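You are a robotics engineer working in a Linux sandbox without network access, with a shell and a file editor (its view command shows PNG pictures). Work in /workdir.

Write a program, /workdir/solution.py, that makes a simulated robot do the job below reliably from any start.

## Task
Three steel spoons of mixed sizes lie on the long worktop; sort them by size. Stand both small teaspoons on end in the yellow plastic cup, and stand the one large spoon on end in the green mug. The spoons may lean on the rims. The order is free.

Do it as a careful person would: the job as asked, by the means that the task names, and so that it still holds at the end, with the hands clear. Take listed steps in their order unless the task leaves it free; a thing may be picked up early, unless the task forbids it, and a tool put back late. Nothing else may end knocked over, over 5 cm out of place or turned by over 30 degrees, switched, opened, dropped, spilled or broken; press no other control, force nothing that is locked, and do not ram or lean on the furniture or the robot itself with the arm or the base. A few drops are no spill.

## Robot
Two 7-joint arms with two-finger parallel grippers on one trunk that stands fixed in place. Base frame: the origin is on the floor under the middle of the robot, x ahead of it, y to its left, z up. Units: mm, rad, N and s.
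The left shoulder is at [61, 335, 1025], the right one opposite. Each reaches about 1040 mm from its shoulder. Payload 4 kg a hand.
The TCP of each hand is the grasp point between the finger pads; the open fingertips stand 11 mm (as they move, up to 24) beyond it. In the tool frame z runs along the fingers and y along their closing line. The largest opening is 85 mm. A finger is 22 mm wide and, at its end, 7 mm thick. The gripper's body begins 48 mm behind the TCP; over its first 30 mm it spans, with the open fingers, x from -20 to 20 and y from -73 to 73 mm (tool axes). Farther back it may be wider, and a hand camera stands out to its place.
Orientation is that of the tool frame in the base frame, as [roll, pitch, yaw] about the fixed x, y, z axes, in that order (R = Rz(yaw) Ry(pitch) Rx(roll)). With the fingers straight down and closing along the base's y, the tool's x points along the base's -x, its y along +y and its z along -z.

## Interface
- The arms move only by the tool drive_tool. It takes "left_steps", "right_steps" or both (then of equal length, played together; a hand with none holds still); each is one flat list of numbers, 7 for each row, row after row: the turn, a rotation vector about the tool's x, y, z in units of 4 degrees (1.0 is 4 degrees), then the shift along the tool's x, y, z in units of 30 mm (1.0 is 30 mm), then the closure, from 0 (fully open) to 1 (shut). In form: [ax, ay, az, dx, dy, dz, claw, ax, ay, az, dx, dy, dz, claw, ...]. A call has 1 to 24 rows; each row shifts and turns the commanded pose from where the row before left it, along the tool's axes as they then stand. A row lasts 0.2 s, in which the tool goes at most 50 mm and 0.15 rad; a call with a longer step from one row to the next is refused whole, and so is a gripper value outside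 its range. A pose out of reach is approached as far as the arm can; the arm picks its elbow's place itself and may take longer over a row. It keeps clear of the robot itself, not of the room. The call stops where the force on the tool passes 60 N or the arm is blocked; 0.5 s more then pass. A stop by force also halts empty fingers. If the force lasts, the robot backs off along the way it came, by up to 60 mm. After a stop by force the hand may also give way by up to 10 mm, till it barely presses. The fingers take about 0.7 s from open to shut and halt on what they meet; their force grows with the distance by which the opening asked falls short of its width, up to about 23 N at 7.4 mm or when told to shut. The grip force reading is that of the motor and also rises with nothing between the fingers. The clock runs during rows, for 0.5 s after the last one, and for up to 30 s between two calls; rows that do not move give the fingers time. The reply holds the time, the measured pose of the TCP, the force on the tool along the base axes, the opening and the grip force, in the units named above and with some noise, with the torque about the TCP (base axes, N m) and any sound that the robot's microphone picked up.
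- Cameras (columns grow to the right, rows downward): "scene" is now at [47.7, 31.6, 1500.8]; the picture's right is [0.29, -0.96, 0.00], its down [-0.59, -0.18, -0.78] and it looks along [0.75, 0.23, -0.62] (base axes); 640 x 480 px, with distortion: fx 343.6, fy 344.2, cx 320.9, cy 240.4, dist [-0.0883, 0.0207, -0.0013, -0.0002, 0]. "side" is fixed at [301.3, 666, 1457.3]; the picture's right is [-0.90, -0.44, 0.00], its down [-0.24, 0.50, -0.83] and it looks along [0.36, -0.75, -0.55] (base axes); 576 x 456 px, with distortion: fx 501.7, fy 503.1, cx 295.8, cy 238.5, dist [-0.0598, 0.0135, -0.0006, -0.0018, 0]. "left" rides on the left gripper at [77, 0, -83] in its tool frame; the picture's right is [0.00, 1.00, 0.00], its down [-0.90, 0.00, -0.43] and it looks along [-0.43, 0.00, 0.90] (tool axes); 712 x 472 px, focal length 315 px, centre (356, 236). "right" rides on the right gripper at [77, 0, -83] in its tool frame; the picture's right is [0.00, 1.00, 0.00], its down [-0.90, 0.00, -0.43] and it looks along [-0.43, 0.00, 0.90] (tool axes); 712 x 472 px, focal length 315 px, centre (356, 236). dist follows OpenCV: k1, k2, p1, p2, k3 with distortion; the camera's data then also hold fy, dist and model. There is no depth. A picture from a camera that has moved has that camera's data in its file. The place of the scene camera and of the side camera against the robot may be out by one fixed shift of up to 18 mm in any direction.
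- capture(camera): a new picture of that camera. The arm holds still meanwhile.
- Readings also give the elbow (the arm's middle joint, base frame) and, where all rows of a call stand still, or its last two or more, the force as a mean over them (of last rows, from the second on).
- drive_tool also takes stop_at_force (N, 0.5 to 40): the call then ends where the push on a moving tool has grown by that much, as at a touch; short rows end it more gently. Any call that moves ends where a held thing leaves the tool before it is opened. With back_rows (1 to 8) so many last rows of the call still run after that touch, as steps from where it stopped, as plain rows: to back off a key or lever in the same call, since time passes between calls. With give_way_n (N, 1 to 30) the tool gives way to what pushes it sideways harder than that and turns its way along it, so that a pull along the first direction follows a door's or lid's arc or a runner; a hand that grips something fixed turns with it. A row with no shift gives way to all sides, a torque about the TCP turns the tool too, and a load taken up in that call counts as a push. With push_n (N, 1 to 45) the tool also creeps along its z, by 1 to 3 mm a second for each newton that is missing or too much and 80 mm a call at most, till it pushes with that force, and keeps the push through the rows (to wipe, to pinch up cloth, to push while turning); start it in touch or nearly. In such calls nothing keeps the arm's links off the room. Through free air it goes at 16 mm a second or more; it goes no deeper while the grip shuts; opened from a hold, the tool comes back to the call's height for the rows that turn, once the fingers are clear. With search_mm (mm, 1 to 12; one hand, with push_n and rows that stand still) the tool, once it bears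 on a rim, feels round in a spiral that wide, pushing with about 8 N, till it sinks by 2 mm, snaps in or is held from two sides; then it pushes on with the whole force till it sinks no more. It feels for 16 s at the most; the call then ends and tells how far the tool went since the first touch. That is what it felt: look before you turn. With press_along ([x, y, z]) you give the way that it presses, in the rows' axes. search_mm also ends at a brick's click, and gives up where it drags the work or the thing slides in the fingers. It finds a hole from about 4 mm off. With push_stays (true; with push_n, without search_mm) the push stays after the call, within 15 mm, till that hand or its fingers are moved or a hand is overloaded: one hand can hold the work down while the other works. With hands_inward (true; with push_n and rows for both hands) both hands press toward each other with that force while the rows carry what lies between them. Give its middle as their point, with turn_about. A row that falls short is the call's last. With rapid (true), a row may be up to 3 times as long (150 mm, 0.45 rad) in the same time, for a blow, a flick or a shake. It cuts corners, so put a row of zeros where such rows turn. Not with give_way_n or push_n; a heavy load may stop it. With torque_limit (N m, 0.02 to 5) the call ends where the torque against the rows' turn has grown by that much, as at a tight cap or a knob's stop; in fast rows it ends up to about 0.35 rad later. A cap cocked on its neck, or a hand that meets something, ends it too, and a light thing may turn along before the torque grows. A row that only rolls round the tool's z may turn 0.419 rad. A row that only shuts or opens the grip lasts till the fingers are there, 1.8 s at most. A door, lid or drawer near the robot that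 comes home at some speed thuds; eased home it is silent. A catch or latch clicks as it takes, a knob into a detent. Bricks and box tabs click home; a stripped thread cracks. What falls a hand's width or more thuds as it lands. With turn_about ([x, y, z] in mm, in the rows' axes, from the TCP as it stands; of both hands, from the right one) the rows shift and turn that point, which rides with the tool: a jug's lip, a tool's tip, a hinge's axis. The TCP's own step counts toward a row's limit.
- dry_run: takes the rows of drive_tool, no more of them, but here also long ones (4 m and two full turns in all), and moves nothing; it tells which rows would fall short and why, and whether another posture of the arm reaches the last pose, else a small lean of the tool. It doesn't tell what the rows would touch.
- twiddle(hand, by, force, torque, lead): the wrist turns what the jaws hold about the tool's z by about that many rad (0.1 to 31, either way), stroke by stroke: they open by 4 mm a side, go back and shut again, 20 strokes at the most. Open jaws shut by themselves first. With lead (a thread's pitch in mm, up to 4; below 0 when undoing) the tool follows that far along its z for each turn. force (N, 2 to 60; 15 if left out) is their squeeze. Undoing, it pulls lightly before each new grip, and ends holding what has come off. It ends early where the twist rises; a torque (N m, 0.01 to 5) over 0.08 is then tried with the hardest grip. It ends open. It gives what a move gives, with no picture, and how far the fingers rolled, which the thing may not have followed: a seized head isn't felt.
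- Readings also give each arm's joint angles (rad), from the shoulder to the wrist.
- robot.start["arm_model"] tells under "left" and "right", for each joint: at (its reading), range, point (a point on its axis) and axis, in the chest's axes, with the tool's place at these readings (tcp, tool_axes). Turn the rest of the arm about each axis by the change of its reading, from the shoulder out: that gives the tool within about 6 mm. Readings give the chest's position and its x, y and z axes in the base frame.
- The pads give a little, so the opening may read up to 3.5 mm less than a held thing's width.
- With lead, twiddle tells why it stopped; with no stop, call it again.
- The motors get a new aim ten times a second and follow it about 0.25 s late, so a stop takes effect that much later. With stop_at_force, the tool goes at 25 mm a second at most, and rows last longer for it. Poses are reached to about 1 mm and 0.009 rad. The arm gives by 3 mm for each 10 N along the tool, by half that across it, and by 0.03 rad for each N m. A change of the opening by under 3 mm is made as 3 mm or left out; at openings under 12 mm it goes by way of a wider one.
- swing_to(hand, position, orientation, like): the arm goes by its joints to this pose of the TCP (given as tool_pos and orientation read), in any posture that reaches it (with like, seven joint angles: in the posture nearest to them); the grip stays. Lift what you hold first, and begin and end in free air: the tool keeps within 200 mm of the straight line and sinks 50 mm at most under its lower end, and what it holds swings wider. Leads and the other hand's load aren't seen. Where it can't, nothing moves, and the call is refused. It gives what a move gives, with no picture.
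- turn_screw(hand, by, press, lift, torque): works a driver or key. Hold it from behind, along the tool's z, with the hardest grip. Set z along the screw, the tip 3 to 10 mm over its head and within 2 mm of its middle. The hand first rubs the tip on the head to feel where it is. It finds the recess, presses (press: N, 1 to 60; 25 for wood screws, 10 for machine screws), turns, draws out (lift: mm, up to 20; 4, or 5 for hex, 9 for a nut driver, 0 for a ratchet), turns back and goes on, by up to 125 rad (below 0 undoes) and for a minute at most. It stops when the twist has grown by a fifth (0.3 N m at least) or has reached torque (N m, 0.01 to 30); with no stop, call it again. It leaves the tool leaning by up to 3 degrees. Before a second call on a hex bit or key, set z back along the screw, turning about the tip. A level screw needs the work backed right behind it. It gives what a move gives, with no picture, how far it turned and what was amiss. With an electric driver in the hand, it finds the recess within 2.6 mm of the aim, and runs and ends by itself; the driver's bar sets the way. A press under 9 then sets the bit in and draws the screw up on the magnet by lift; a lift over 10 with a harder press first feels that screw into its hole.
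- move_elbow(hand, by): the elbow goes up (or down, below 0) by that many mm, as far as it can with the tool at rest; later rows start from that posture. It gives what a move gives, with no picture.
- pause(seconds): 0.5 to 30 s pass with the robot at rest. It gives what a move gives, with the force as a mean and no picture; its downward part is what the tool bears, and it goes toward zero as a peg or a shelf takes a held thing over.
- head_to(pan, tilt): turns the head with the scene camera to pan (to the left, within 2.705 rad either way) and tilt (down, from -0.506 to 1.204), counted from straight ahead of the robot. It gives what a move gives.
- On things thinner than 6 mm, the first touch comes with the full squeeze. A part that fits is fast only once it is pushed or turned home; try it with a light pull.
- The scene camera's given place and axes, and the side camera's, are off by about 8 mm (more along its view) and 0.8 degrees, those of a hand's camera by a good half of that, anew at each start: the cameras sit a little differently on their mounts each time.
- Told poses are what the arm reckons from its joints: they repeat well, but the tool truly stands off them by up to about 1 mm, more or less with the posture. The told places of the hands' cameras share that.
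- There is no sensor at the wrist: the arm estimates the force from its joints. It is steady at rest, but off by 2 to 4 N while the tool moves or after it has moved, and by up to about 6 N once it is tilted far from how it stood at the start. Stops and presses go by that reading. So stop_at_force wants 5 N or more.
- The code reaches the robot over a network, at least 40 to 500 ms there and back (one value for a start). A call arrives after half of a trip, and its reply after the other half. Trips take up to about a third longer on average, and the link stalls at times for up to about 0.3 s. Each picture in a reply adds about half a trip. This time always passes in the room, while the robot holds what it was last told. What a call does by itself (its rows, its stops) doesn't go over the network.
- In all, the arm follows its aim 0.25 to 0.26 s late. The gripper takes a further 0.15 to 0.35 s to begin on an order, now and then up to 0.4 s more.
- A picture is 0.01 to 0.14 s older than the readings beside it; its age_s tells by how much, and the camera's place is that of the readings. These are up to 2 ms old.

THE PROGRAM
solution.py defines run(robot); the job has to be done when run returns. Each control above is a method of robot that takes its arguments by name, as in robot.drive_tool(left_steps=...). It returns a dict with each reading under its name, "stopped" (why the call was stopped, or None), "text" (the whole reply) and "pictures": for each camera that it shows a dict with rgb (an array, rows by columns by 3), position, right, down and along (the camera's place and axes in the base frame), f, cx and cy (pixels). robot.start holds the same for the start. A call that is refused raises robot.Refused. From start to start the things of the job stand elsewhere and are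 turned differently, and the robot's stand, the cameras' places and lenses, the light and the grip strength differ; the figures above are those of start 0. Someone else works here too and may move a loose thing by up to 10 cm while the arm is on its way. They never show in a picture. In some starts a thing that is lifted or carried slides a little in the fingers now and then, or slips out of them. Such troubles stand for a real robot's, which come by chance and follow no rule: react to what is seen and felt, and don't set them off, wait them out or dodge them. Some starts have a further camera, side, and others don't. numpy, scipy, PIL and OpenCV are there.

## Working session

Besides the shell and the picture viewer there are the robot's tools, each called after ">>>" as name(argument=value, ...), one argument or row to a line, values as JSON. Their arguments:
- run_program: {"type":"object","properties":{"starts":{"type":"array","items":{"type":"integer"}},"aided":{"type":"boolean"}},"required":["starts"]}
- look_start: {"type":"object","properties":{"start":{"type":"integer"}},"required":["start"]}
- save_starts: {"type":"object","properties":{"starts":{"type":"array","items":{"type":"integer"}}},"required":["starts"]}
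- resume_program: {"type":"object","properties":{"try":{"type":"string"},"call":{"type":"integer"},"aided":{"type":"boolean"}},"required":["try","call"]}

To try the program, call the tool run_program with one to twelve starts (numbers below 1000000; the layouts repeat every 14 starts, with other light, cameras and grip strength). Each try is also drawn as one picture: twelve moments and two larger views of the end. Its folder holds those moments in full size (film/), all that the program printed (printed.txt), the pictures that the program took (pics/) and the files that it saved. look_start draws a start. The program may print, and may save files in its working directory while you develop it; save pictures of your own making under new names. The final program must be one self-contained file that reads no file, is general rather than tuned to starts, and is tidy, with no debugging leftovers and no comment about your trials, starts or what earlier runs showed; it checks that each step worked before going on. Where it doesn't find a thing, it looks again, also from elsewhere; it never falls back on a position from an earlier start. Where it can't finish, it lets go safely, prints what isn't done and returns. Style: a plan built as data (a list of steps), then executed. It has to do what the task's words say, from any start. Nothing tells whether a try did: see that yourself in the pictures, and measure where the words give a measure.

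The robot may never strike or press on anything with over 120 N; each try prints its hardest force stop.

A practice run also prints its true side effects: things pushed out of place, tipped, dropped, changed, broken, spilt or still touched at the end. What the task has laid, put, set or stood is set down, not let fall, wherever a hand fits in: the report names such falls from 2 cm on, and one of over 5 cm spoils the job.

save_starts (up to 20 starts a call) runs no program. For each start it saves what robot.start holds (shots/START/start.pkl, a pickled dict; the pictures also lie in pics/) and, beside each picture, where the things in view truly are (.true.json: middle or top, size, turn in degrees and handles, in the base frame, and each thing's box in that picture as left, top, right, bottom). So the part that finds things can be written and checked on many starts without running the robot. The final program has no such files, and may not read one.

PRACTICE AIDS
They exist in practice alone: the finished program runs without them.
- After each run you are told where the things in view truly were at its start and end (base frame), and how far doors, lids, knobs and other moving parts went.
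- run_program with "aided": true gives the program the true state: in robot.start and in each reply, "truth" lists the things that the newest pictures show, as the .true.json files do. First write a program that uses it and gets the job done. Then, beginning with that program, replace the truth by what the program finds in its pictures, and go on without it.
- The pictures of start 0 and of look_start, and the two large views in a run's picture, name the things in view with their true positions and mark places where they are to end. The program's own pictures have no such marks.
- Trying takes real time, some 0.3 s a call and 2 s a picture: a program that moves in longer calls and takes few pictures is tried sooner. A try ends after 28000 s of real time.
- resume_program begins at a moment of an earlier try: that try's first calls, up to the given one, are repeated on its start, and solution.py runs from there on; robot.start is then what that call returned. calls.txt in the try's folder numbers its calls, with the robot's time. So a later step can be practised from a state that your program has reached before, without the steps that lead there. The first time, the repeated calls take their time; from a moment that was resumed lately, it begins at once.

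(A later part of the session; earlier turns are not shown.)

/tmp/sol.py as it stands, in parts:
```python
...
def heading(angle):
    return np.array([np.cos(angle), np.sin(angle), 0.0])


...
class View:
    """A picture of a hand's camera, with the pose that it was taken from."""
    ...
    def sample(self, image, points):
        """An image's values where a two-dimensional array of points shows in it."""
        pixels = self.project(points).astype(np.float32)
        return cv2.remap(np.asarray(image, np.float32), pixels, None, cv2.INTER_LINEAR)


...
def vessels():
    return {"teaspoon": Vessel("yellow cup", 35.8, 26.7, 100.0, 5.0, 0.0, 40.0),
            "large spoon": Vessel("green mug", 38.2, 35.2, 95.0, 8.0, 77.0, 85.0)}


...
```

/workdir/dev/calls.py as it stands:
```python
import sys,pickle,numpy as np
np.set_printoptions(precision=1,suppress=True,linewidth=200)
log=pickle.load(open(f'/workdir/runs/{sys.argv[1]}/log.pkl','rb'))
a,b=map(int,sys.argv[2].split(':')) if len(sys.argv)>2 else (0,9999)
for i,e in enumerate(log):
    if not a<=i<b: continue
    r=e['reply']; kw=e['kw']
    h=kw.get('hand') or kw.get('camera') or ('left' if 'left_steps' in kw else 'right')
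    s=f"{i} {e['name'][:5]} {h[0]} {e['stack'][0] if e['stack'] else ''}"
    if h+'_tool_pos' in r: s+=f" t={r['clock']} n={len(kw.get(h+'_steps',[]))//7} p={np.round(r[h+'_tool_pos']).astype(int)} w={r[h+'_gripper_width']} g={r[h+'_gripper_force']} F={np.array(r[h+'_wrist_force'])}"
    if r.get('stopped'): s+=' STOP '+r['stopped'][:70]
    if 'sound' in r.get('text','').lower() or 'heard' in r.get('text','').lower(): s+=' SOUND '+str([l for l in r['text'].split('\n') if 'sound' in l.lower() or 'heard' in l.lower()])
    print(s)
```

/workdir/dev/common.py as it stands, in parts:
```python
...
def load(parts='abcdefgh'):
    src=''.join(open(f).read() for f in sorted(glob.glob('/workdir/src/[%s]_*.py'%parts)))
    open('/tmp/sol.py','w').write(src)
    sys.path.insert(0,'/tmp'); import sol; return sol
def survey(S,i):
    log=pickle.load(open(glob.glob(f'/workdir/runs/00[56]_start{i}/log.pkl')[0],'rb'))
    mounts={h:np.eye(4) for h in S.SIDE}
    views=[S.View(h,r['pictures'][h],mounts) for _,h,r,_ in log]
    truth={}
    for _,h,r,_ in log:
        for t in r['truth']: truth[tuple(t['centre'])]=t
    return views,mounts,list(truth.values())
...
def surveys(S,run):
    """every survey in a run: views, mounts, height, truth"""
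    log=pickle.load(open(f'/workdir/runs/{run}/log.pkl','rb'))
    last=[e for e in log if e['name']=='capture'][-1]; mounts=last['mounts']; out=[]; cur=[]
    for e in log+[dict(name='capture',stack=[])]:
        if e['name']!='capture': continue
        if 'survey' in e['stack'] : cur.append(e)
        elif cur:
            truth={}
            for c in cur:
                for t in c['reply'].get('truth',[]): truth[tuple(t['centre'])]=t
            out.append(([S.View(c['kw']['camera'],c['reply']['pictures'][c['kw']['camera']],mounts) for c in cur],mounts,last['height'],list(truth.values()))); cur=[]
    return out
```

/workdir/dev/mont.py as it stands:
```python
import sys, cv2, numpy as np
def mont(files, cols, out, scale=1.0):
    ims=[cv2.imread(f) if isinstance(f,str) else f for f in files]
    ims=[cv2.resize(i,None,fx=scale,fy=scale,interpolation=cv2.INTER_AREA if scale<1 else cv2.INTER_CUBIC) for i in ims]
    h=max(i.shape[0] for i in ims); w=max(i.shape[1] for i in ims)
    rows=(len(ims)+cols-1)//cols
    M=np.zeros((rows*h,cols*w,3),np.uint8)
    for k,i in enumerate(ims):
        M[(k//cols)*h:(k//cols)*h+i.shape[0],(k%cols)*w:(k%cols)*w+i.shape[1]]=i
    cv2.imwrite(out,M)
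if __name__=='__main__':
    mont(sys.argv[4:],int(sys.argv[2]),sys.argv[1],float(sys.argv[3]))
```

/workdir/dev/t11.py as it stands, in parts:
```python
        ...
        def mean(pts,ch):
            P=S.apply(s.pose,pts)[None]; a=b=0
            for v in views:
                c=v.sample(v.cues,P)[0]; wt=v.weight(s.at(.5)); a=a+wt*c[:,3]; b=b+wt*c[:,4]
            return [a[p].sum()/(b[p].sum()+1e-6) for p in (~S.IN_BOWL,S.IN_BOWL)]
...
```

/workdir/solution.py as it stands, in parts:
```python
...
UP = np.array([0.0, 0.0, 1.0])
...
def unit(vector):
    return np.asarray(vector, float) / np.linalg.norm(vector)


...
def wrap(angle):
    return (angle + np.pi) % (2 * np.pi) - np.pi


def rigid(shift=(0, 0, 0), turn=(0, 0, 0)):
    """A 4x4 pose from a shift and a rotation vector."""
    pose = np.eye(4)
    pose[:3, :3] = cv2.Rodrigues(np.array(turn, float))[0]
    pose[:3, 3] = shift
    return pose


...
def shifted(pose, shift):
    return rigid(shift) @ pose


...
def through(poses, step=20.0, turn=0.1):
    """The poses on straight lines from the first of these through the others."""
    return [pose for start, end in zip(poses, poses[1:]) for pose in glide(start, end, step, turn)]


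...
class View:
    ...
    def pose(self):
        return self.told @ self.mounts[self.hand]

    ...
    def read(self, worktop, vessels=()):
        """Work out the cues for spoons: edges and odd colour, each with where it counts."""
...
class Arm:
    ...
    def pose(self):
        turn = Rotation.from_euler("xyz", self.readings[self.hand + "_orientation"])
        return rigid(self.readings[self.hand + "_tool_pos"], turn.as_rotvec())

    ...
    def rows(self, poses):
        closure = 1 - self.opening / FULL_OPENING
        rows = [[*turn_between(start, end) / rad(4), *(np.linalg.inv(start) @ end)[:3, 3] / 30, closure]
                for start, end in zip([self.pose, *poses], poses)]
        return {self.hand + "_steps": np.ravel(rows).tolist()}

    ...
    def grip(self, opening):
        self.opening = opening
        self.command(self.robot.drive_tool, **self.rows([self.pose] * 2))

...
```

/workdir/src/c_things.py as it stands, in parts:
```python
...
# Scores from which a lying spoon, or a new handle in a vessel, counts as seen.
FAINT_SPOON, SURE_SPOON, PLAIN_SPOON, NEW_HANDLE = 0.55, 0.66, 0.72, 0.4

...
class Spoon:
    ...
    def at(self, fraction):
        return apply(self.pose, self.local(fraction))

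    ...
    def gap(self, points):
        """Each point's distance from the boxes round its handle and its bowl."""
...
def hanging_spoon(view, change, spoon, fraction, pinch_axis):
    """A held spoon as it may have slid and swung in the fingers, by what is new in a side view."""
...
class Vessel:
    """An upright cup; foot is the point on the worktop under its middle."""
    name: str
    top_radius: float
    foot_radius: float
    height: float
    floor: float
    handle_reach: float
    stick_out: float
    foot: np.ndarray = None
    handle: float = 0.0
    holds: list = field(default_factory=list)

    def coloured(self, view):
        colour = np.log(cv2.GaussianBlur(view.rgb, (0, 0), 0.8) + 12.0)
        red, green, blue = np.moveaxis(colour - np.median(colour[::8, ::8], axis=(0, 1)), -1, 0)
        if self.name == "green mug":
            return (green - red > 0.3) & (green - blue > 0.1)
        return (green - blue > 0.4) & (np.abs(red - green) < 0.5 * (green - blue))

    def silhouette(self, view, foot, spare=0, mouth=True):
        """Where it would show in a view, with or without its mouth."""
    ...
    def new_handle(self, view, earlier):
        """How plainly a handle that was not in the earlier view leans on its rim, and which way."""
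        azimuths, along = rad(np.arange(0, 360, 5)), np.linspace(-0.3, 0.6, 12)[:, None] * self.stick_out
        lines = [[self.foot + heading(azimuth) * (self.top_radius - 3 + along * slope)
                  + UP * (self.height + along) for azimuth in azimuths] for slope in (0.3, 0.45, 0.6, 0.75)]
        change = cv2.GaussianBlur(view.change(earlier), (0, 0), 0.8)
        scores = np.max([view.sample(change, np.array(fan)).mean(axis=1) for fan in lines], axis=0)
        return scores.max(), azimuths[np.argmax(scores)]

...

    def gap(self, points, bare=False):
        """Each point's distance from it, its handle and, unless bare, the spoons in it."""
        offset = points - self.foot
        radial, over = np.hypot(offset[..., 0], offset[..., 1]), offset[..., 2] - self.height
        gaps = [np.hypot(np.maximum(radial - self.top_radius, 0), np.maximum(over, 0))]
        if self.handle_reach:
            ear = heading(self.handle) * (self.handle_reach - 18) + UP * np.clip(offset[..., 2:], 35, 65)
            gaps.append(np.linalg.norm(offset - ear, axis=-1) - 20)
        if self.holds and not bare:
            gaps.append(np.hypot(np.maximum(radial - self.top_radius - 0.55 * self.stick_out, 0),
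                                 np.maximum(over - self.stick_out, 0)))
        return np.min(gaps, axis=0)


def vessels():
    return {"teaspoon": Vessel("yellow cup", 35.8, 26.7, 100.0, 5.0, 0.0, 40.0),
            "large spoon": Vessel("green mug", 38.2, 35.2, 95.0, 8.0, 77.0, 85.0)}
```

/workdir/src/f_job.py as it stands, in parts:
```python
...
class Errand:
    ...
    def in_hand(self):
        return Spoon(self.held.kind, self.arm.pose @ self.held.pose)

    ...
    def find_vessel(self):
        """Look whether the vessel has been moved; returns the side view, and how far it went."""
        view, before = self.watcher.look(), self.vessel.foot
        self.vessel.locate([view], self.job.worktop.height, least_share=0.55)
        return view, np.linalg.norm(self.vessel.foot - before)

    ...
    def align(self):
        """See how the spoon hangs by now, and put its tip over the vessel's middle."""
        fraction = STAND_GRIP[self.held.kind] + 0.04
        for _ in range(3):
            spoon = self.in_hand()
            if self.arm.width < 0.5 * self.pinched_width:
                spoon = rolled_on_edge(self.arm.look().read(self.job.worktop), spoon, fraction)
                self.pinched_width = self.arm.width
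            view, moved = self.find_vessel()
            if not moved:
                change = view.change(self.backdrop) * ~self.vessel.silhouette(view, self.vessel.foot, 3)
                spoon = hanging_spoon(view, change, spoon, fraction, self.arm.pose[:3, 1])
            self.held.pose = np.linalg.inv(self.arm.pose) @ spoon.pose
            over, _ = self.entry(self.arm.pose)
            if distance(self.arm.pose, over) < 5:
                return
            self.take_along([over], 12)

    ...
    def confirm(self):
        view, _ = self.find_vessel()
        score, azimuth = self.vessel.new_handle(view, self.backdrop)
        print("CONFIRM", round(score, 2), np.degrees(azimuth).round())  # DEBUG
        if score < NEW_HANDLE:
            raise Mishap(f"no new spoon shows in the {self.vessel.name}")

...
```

View /workdir/v/a.png

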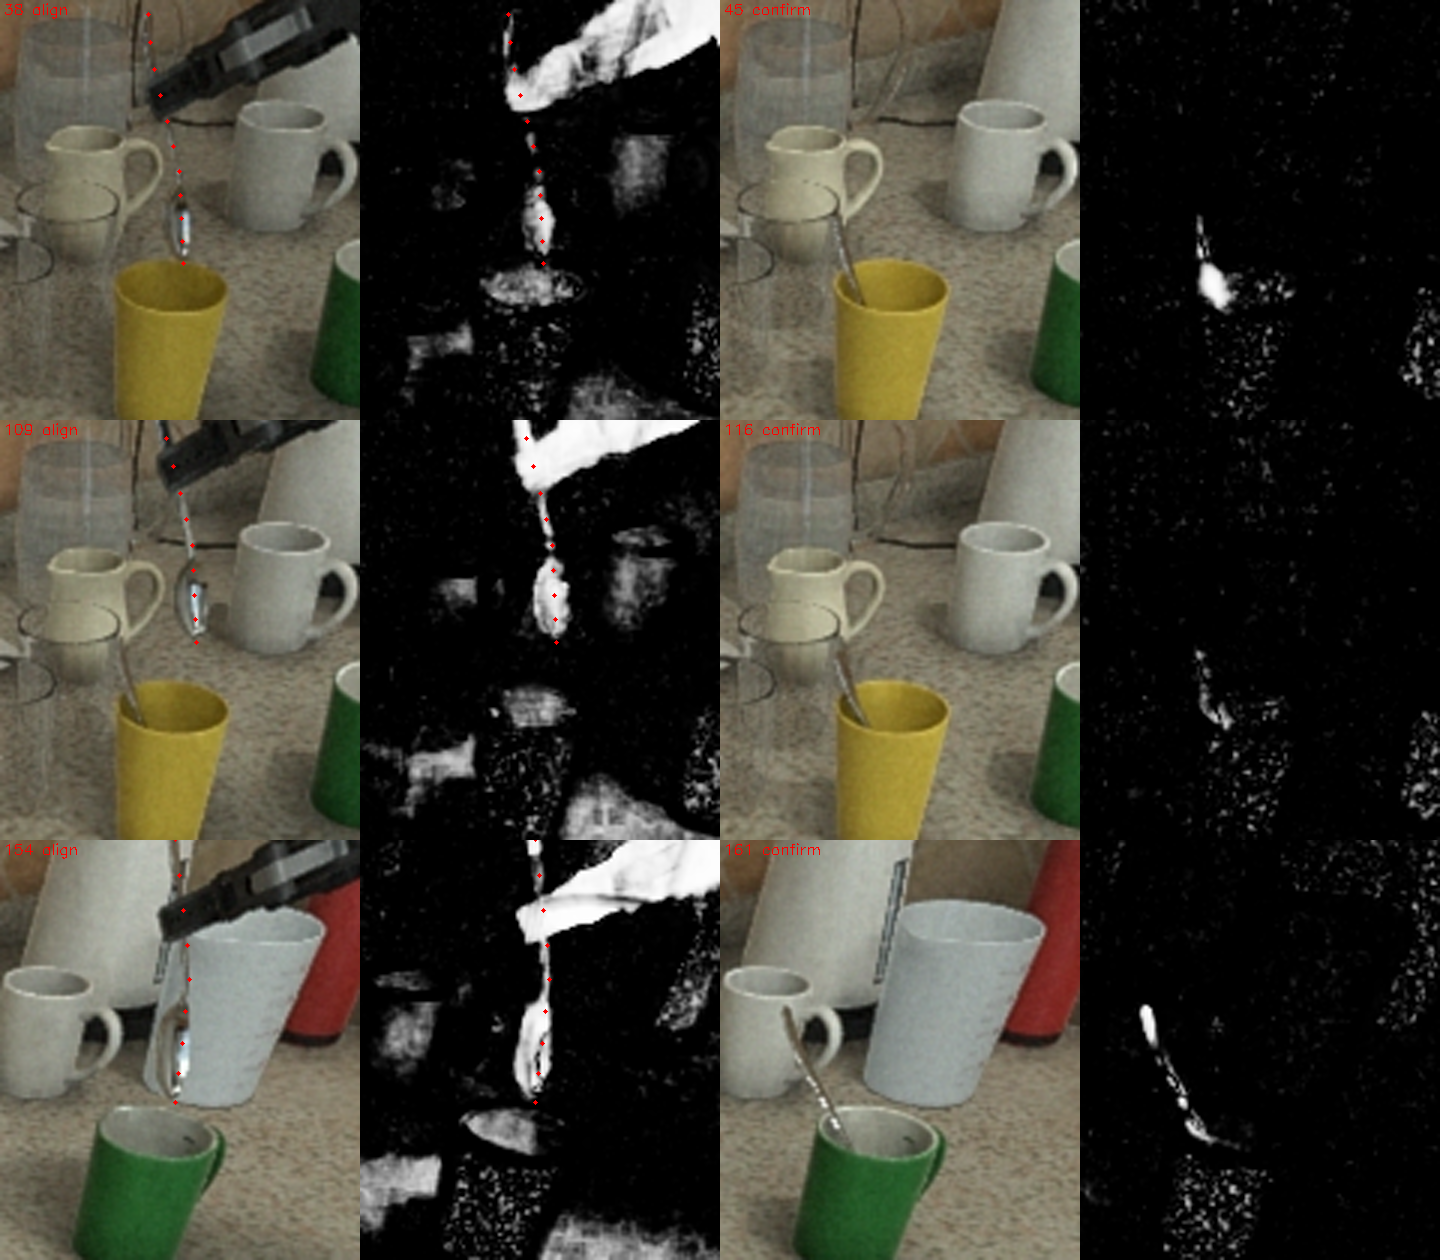

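```bash
cd /workdir && grep -v '^ *$' runs/010_start7/printed.txt | grep -B16 -A3 'cannot be reached'; cd dev; python3 calls.py 010_start7 | awk '/hover|align|abandon|find_ves|take_along|withdraw|carry/' | sed -n 1,60p | cut -c1-170; python3 t16.py 010_start7
```

```text
CONFIRM 0.73 345.0
PLAN teaspoon right [ 822. -382.  801.] False [-18.   0.]
AIM 70 1.01 [0. 0. 0.]
WAY shifts 8 0.0 [ 722. -331.  827.]
AIM 18 1.04 [-0.2  0.5  0. ]
PINCH 6.4
AIM 70 0.83 [2.9 0.  0. ]
PLAN teaspoon right [ 725. -342.  801.] True [20. -0.]
AIM 70 1.01 [ 0.  -0.6  0. ]
WAY deliveries 27 27.0 [878. -26. 939.]
AIM 18 1.02 [ 0.2 -3.5  0. ]
PINCH 8.1
HOLD 0.87
LOCATE yellow cup 1 [1. 0. 0.] 0.95 1.0
LOCATE yellow cup 1 [0.7 0.3 0. ] 0.94 1.0
HANG 0.63 0.39 [  3. -10.]
Trying again with a teaspoon: the yellow cup cannot be reached.
LOCATE yellow cup 10 [0. 0. 0.] 0.97 1.0
LOCATE green mug 10 [0. 0. 0.] 0.93 1.0
SURVEY [('lar', 708, -36, 0.94), ('tea', 752, -143, 0.86)]
30 drive l withdraw t=110.5 n=16 p=[ 617  417 1042] w=24.1 g=0.1 F=[ 0.3 -1.  -1.9]
64 drive l take_along t=199.2 n=3 p=[744 363 826] w=8.1 g=23.7 F=[ 0.2 -1.  -2.3]
65 drive l take_along t=204.5 n=24 p=[810 158 912] w=0.0 g=18.8 F=[ 0.7  1.5 -0.6] STOP stopped in row 24 (left hand): the held thing left the tool; the comma
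66 drive l withdraw t=207.5 n=12 p=[ 725  185 1042] w=0.0 g=19.0 F=[ 3.6  2.6 -2.8]
98 drive l take_along t=305.5 n=3 p=[811 153 826] w=5.6 g=22.7 F=[0.4 0.1 0.8]
99 drive l take_along t=308.0 n=8 p=[728 241 827] w=5.6 g=22.1 F=[-0.2  0.1  0.9]
118 drive l take_along t=346.4 n=3 p=[733 291 826] w=8.1 g=23.1 F=[ 0.7 -0.5 -2.1]
119 drive l take_along t=351.7 n=23 p=[863 121 938] w=7.5 g=24.1 F=[ 0.7 -0.5 -0.1]
120 captu r find_vessel
121 drive l take_along t=354.1 n=8 p=[ 844   59 1013] w=7.5 g=23.7 F=[ 1.7  1.9 -1.4]
122 captu r find_vessel
123 drive l take_along t=356.2 n=6 p=[839  59 940] w=7.5 g=23.4 F=[ 1.3 -0.3  0. ]
125 captu r find_vessel
127 drive l withdraw t=363.3 n=12 p=[ 747   92 1042] w=20.0 g=0.0 F=[ 0.8 -0.7 -1.9]
129 captu r find_vessel
140 drive r take_along t=394.4 n=3 p=[ 813 -377  826] w=6.4 g=22.8 F=[-1.1  1.2 -0.7]
141 drive r take_along t=396.4 n=7 p=[ 721 -331  826] w=6.4 g=22.8 F=[-1.6  1.1  0.9]
160 drive r take_along t=433.5 n=3 p=[ 726 -375  826] w=8.1 g=23.6 F=[-1.6  0.1 -0.4]
161 drive r take_along t=439.7 n=24 p=[808 -75 906] w=8.1 g=23.6 F=[-2.  -0.6 -0.2]
162 drive r take_along t=441.3 n=5 p=[878 -25 939] w=8.1 g=23.3 F=[-2.2 -0.1 -0.3]
163 captu l find_vessel
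164 drive r take_along t=444.4 n=11 p=[ 840   60 1041] w=2.3 g=18.5 F=[-0.6  0.6  1.6]
165 captu r align
166 captu l find_vessel
167 drive r abandon t=450.4 n=24 p=[ 814 -102  881] w=2.3 g=18.5 F=[-1.1  0.3  2.1]
168 drive r abandon t=453.9 n=24 p=[ 732 -176  841] w=0.0 g=18.6 F=[-1.9  0.8  0.7] STOP stopped in row 15 (right hand): the held thing left the tool; the comm
169 drive r withdraw t=457.6 n=15 p=[ 660 -213 1041] w=0.0 g=18.9 F=[-2.1 -0.8 -0.1]
201 drive r take_along t=555.4 n=3 p=[ 746 -140  824] w=6.4 g=21.9 F=[-1.8  1.2 -1.4]
202 drive r take_along t=557.0 n=9 p=[ 737 -138  827] w=0.0 g=20.2 F=[-2.1  0.3  0.7] STOP stopped in row 5 (right hand): the held thing left the tool; the comma
203 drive r withdraw t=560.8 n=16 p=[ 676 -145 1040] w=0.0 g=19.2 F=[-1.   1.2  0.6]
235 drive r take_along t=664.8 n=3 p=[ 754 -126  826] w=6.4 g=22.6 F=[-1.9  1.2 -0.7]
236 drive r take_along t=667.2 n=9 p=[ 704 -183  827] w=6.4 g=23.4 F=[-2.   2.2 -0.5]
255 drive r take_along t=706.2 n=3 p=[ 697 -225  825] w=8.1 g=24.0 F=[-1.9 -0.2  0. ]
256 drive r take_along t=712.4 n=24 p=[819 -61 912] w=7.5 g=23.8 F=[-1.7 -0.2  1.3]
257 drive r take_along t=713.5 n=2 p=[856 -35 915] w=7.5 g=24.0 F=[-1.9  0.2  0.4]
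258 captu l find_vessel
259 drive r take_along t=716.9 n=12 p=[ 841   59 1040] w=7.5 g=23.6 F=[-1.4  0.3  1.5]
260 captu l find_vessel
261 drive r take_along t=718.2 n=1 p=[ 838   60 1034] w=7.5 g=23.2 F=[-1.5  0.3  0.3]
262 captu l find_vessel
263 drive r take_along t=720.5 n=7 p=[835  57 938] w=7.5 g=24.0 F=[-1.7 -0.5  0.9]
265 captu l find_vessel
267 drive r withdraw t=728.2 n=12 p=[ 753   15 1042] w=20.4 g=0.0 F=[-1.4  1.7  0.1]
269 captu l find_vessel
282 drive r take_along t=756.9 n=3 p=[694 -51 825] w=8.8 g=23.5 F=[-1.4  0.9 -0.9]
283 drive r take_along t=763.1 n=24 p=[ 873 -152  930] w=8.8 g=24.0 F=[-0.4  1.3  1.5]
284 drive r take_along t=764.6 n=4 p=[ 902 -217  950] w=8.8 g=24.1 F=[-0.4  1.5  0.7]
285 captu l find_vessel
286 drive r take_along t=767.0 n=7 p=[ 848 -234 1023] w=8.8 g=23.7 F=[-0.8  1.7  0.4]
287 captu l find_vessel
288 drive r take_along t=769.9 n=6 p=[ 844 -235  953] w=8.8 g=23.4 F=[-1.8  0.2 -0.1]
290 captu l find_vessel
292 drive r withdraw t=776.7 n=11 p=[ 760 -244 1041] w=20.0 g=0.1 F=[-1.8  1.4 -0.4]
294 captu l find_vessel
```

View /workdir/v/a.png

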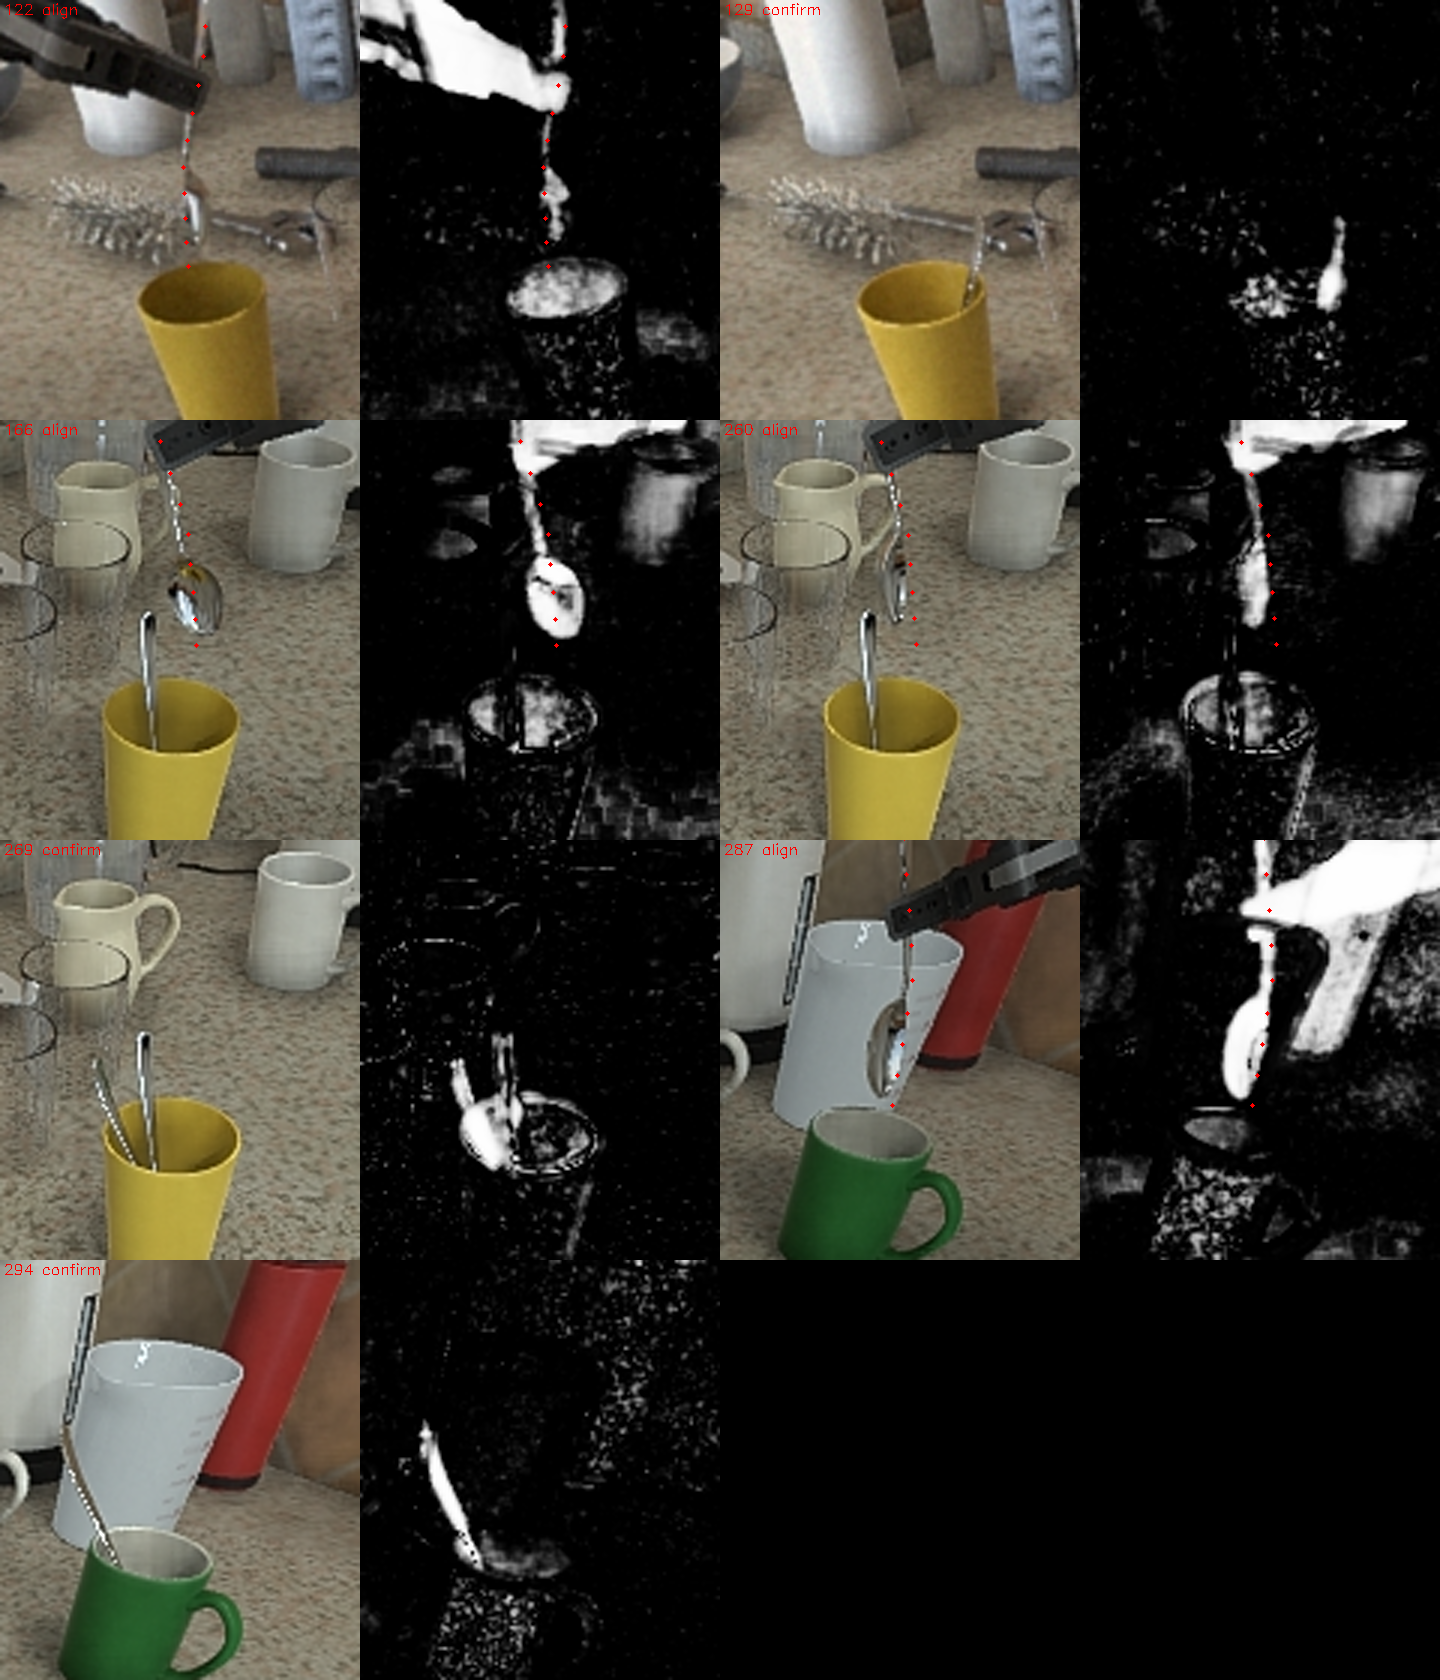

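```bash
cd /workdir/dev && cat > t18.py <<'EOF'
from common import *
S=load()
from numpy import radians as rad
def stat(ves,view,earlier,power,blur):
    azimuths, along = rad(np.arange(0, 360, 4)), np.linspace(-0.3, 0.8, 16)[:, None] * ves.stick_out
    lines = [[ves.foot + S.heading(a) * (ves.top_radius - 3 + along * slope) + S.UP * (ves.height + along) for a in azimuths] for slope in (0.2,0.35, 0.5, 0.65, 0.8)]
    change = cv2.GaussianBlur(view.change(earlier)**power, (0, 0), blur)
    sc = np.array([view.sample(change, np.array(f)).mean(axis=1) for f in lines])
    return sc.max()-np.median(sc)
T=[];N=[]
V=[(1,0.8),(0.5,0.8),(0.25,0.8),(0.5,1.2)]
for run in sorted(glob.glob('/workdir/runs/0[01][09]_start*')):
  if '000_' in run: continue
  log=pickle.load(open(f'{run}/log.pkl','rb'))
  for i,e in enumerate(log):
    if e['name']!='capture': continue
    if not set(e['stack'])&{'watch','confirm','abandon'}: continue
    h=e['kw']['camera']
    v=S.View(h,e['reply']['pictures'][h],e['mounts'])
    if 'watch' in e['stack']: back=v; continue
    if e['held'] is None: continue
    for kind,ves in S.vessels().items():
        ves.foot=e['feet'][kind]
        if kind==e['held'][0] and 'confirm' in e['stack']: T.append([stat(ves,v,back,*p) for p in V])
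        elif not e['holds'][kind]: N.append([stat(ves,v,back,*p) for p in V])
T=np.array(T);N=np.array(N)
for k,p in enumerate(V): print(p,'true',np.sort(T[:,k])[:8],'null',np.sort(N[:,k])[-8:],len(T),len(N))
EOF
python3 t18.py
```

```text
(1, 0.8) true [0.24 0.32 0.35 0.37 0.4  0.46 0.47 0.49] null [0.07 0.07 0.09 0.15 0.21 0.25 0.26 0.38] 42 31
(0.5, 0.8) true [0.35 0.39 0.4  0.45 0.46 0.46 0.47 0.47] null [0.12 0.13 0.16 0.23 0.26 0.34 0.35 0.47] 42 31
(0.25, 0.8) true [0.37 0.37 0.37 0.38 0.39 0.4  0.4  0.41] null [0.17 0.17 0.22 0.22 0.28 0.34 0.37 0.46] 42 31
(0.5, 1.2) true [0.33 0.35 0.37 0.43 0.43 0.44 0.44 0.45] null [0.12 0.13 0.15 0.23 0.25 0.31 0.35 0.46] 42 31
```

```bash
cd /workdir && python3 - <<'EOF'
p='src/c_things.py'; s=open(p).read()
s=s.replace("FAINT_SPOON, SURE_SPOON, PLAIN_SPOON, NEW_HANDLE = 0.55, 0.66, 0.72, 0.4","FAINT_SPOON, SURE_SPOON, PLAIN_SPOON, NEW_HANDLE = 0.55, 0.66, 0.72, 0.28")
a=s.index("        azimuths, along = rad(np.arange(0, 360, 5))"); b=s.index("    def gap(self, points, bare=False)")
s=s[:a]+'''        azimuths, along = rad(np.arange(0, 360, 4)), np.linspace(-0.3, 0.8, 16)[:, None] * self.stick_out
        fans = [[self.foot + heading(azimuth) * (self.top_radius - 3 + along * slope)
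                 + UP * (self.height + along) for azimuth in azimuths] for slope in np.linspace(0.2, 0.8, 5)]
        change = cv2.GaussianBlur(np.sqrt(view.change(earlier)), (0, 0), 0.8)
        scores = np.array([view.sample(change, np.array(fan)).mean(axis=1) for fan in fans])
        return scores.max() - np.median(scores), azimuths[scores.max(axis=0).argmax()]

    def entry(self, held, azimuth):
        """The tool's poses with a held spoon over the rim, and standing; both lean to the azimuth."""
        along, crowded = held.pose[:3, 0], len(self.holds)
        across = unit(np.cross(along, UP))
        tip = rigid(held.at(1.0))
        tip[:3, :3] = np.c_[along, across, np.cross(along, across)]
        spot = self.foot + UP * (self.floor + 3 + 6 * crowded) - heading(azimuth) * (self.setback + 3 * crowded)
        standing = rigid(spot, UP * (azimuth + np.pi)) @ rigid(turn=(0, rad(90 - self.lean), 0)) @ np.linalg.inv(tip)
        rise = UP * (self.height + 11 + 20 * crowded) + heading(azimuth) * (self.setback - 5)
        return shifted(standing, rise), standing

'''+s[b:]
s=s.replace('''    stick_out: float
''','''    stick_out: float
    lean: float
    setback: float
''')
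s=s.replace('''    """An upright cup; foot is the point on the worktop under its middle."""''','''    """An upright cup; foot is the point on the worktop under its middle.

    A spoon is stood in it at that lean (degrees), its tip that setback from the middle,
    and then reaches stick_out over the rim.
    """''')
s=s.replace('''Vessel("yellow cup", 35.8, 26.7, 100.0, 5.0, 0.0, 40.0)''','''Vessel("yellow cup", 35.8, 26.7, 100, floor=5, handle_reach=0,
                               stick_out=40, lean=14, setback=9)''')
s=s.replace('''Vessel("green mug", 38.2, 35.2, 95.0, 8.0, 77.0, 85.0)''','''Vessel("green mug", 38.2, 35.2, 95, floor=8, handle_reach=77,
                                  stick_out=85, lean=18, setback=0)''')
open(p,'w').write(s)
p='src/f_job.py'; s=open(p).read()
s=s.replace('''            view, moved = self.find_vessel()
            if not moved:
                change = view.change(self.backdrop) * ~self.vessel.silhouette(view, self.vessel.foot, 3)
                spoon = hanging_spoon(view, change, spoon, fraction, self.arm.pose[:3, 1])
''','''            view, _ = self.find_vessel()
            change = view.change(self.backdrop) * ~self.vessel.silhouette(view, self.vessel.foot, spare=3)
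            spoon = hanging_spoon(view, change, spoon, fraction, self.arm.pose[:3, 1])
''')
open(p,'w').write(s)
EOF
cat > dev/wrap.py <<'EOF'


INJECT = 0
_run, _print, _lines = run, print, []
def print(*a):
    _lines.append(' '.join(map(str, a)))
def run(robot):
    import pickle, sys, time, traceback, random
    np.set_printoptions(precision=1, suppress=True, linewidth=200)
    log = []
    rng = random.Random(int(np.asarray(robot.start['pictures']['scene']['rgb']).sum()))
    state = dict(left=INJECT, errand=None, at=None)
    class Spy:
        Refused = robot.Refused
        start = robot.start
        def __getattr__(self, name):
            def call(**kw):
                f = sys._getframe(1); stack = []; job = errand = None
                while f:
                    if f.f_code.co_qualname.startswith('Job.'):
                        stack.append(f.f_code.co_name); job = f.f_locals.get('self', job)
                    if f.f_code.co_qualname.startswith('Errand.'):
                        stack.append(f.f_code.co_name); errand = f.f_locals.get('self', errand)
                    f = f.f_back
                drop = False
                if INJECT and name == 'drive_tool' and 'take_along' in stack and errand.way.high and state['left']:
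                    if state['errand'] is not errand:
                        n = len(through([errand.grip.pose, *errand.way.low], 30, 0.145)) + 10
                        state.update(errand=errand, at=n - rng.randint(0, 18) if rng.random() < 0.7 else 999)
                    key = errand.arm.hand + '_steps'; rows = np.reshape(kw[key], (-1, 7))
                    if state['at'] < len(rows):
                        k = max(state['at'], 0); rows = rows[:k + 3]; rows[k:, 6] = 0.8
                        robot.drive_tool(**{key: rows.ravel().tolist()})
                        kw = {key: [0, 0, 0, 0, 0, 0, 1] * 2}; drop = True; state['left'] -= 1
                    state['at'] -= len(rows)
                r = getattr(robot, name)(**kw)
                if drop:
                    r = dict(r, stopped='the held thing left the tool (injected)')
                    print('INJECTED', stack[1], errand.in_hand().at(1.0), np.round(r[errand.arm.hand + '_tool_pos']))
                extra = {}
                if job is not None and name == 'capture':
                    held = errand and errand.held
                    extra = dict(mounts={k: v.copy() for k, v in job.mounts.items()}, height=job.worktop and job.worktop.height,
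                                 held=held and (held.kind, held.pose.copy()), lying=[(s.kind, s.pose.copy()) for s in job.lying],
                                 hand=errand and errand.arm.hand,
                                 feet={k: v.foot for k, v in job.vessels.items()}, holds={k: list(v.holds) for k, v in job.vessels.items()},
                                 poses={h: a.pose for h, a in job.arms.items()}, widths={h: a.width for h, a in job.arms.items()})
                log.append(dict(name=name, kw=kw, reply=r, stack=stack, **extra))
                return r
            return call
    try:
        _run(Spy())
    finally:
        pickle.dump(log, open('log.pkl', 'wb'))
        open('debug.txt', 'w').write('\n'.join(_lines) + '\n')
        _print(' | '.join(l[:70] for l in _lines if l.startswith(('Not done', 'Giving'))), sum(l.startswith('Trying') for l in _lines), 'retries')
EOF
cat > dev/build.sh <<'EOF'
#!/bin/bash
cd /workdir
if [ "$1" = final ]; then cat src/*.py | grep -v '# DEBUG$' > solution.py; else cat src/*.py dev/wrap.py | sed "s/^INJECT = 0/INJECT = ${1:-0}/" > solution.py; fi
python3 -c "import ast;ast.parse(open('solution.py').read())"
EOF
dev/build.sh 3; cd dev; python3 t8.py 2>&1 | tail -20
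```

```text
Traceback (most recent call last):
  File "/workdir/dev/t8.py", line 28, in <module>
    job=setup(i); o=f'{i}'; im=chart(job)
  File "/workdir/dev/t8.py", line 6, in setup
    r=R(); r.start=pickle.load(open(f'shots/{i}/start.pkl','rb'))
                               ~~~~^^^^^^^^^^^^^^^^^^^^^^^^^^^^^
FileNotFoundError: [Errno 2] No such file or directory: 'shots/0/start.pkl'
```

```bash
cd /workdir && cat dev/t8.py | head -30; python3 dev/t8.py 2>&1 | tail -16 | cut -c1-220
```

```text
from common import *
import itertools,io,contextlib,os
S=load(); cal=pickle.load(open('/tmp/cal.pkl','rb'))
class R: pass
def setup(i):
    r=R(); r.start=pickle.load(open(f'shots/{i}/start.pkl','rb'))
    job=S.Job(r)
    views,mounts,truth=survey(S,i); z,m=cal[i]; mounts.update(m)
    job.worktop=S.Worktop(views,z); job.planner=S.Planner(job.arms,job.worktop,job.vessels,job.lying)
    for v in job.vessels.values():
        with contextlib.redirect_stdout(io.StringIO()): v.locate(views,z)
        if v.handle_reach: v.find_handle(views)
    for t in truth:
        if 'spoon' in t['name']:
            k='teaspoon' if t['size'][0]<150 else 'large spoon'
            job.lying.append(S.Spoon(k,S.rigid([*t['centre'][:2],z],S.UP*np.radians(t['yaw']))@S.rigid((-S.LENGTH[k]/2,0,0))))
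    return job
def px(p): return tuple(np.int32([(500-p[1])*.45,(1080-p[0])*.45]).tolist())
def chart(job):
    w=job.worktop; g=S.plane_grid((580,-640),(1080,500),1/.45,w.height); im=np.uint8(np.dstack([(w.margin(g)>0)*80+150]*3))[::-1,::-1].copy()
    for v in job.vessels.values(): cv2.circle(im,px(v.foot),int(v.top_radius*.45),(0,160,0) if v.handle_reach else (0,200,220),-1)
    return im
def line(im,sp,col):
    cv2.line(im,px(sp.at(0.)),px(sp.at(1.)),col,1,cv2.LINE_AA); cv2.circle(im,px(sp.at(.9)),2,col,-1)
if __name__=='__main__':
  ims=[]
  for i in range(14):
    job=setup(i); o=f'{i}'; im=chart(job)
    for kind in ('teaspoon','teaspoon','large spoon'):
        for _ in range(3):
0 | tea l [20  0] 1s n23 | tea l [0 0] 1s n4 shift | tea l [20  0] 0s n23 NOGRIP
1 | tea r [20  0] 1s n31 | tea l [0 0] 1s n8 shift | tea l [20  0] 0s n19 | lar r [-18   0] 0s n9 shift | lar r [20  0] 0s n21
2 | tea l [20  0] 0s n25 | tea r [20  0] 0s n24 NOGRIP
3 | tea l [20  0] 1s n33 | tea r [20  0] 1s n24 | lar r [15  0] 0s n28
4 | tea l [20  0] 1s n27 | tea r [20  0] 1s n27 | lar l [0 0] 0s n3 shift | lar l [20  0] 0s n27
5 | tea r [20  0] 0s n23 | tea l [-9  0] 1s n8 shift | tea r [20  0] 0s n25 | lar r [20  0] 0s n24
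6 | tea l [-9  0] 1s n11 shift | tea l [20  0] 1s n25 | tea r [-9  0] 0s n9 shift | tea r [20  0] 1s n29 | lar r [20  0] 0s n25
7 | tea l [20  0] 1s n26 | tea r [-18   0] 0s n8 shift | tea r [20  0] 1s n28 | lar r [20  0] 1s n28
8 | tea l [20  0] 1s n23 | tea r [0 0] 1s n8 shift | tea r [20  0] 0s n24 | lar r [0 0] 0s n5 shift | lar r [20  0] 0s n23
9 | tea r [20  0] 1s n24 | tea l [0 0] 1s n4 shift | tea l [20  0] 1s n23 | lar l [20  0] 0s n29
10 | tea l [20  0] 1s n24 | tea l [-9  0] 1s n11 shift | tea l [20  0] 0s n19 NOGRIP
11 | tea r [10  0] 0s n19 | tea l [0 0] 1s n9 shift | tea l [20  0] 0s n19 | lar r [20  0] 0s n22
12 | tea l [0 0] 1s n8 shift | tea l [20  0] 1s n19 | tea r [0 0] 1s n9 shift | tea r [20  0] 0s n24 | lar l [20  0] 1s n39
13 | tea r [20  0] 1s n25 | tea l [0 0] 1s n5 shift | tea l [20  0] 1s n23 | lar l [-36   0] 0s n3 shift | lar r [20  0] 0s n24
```

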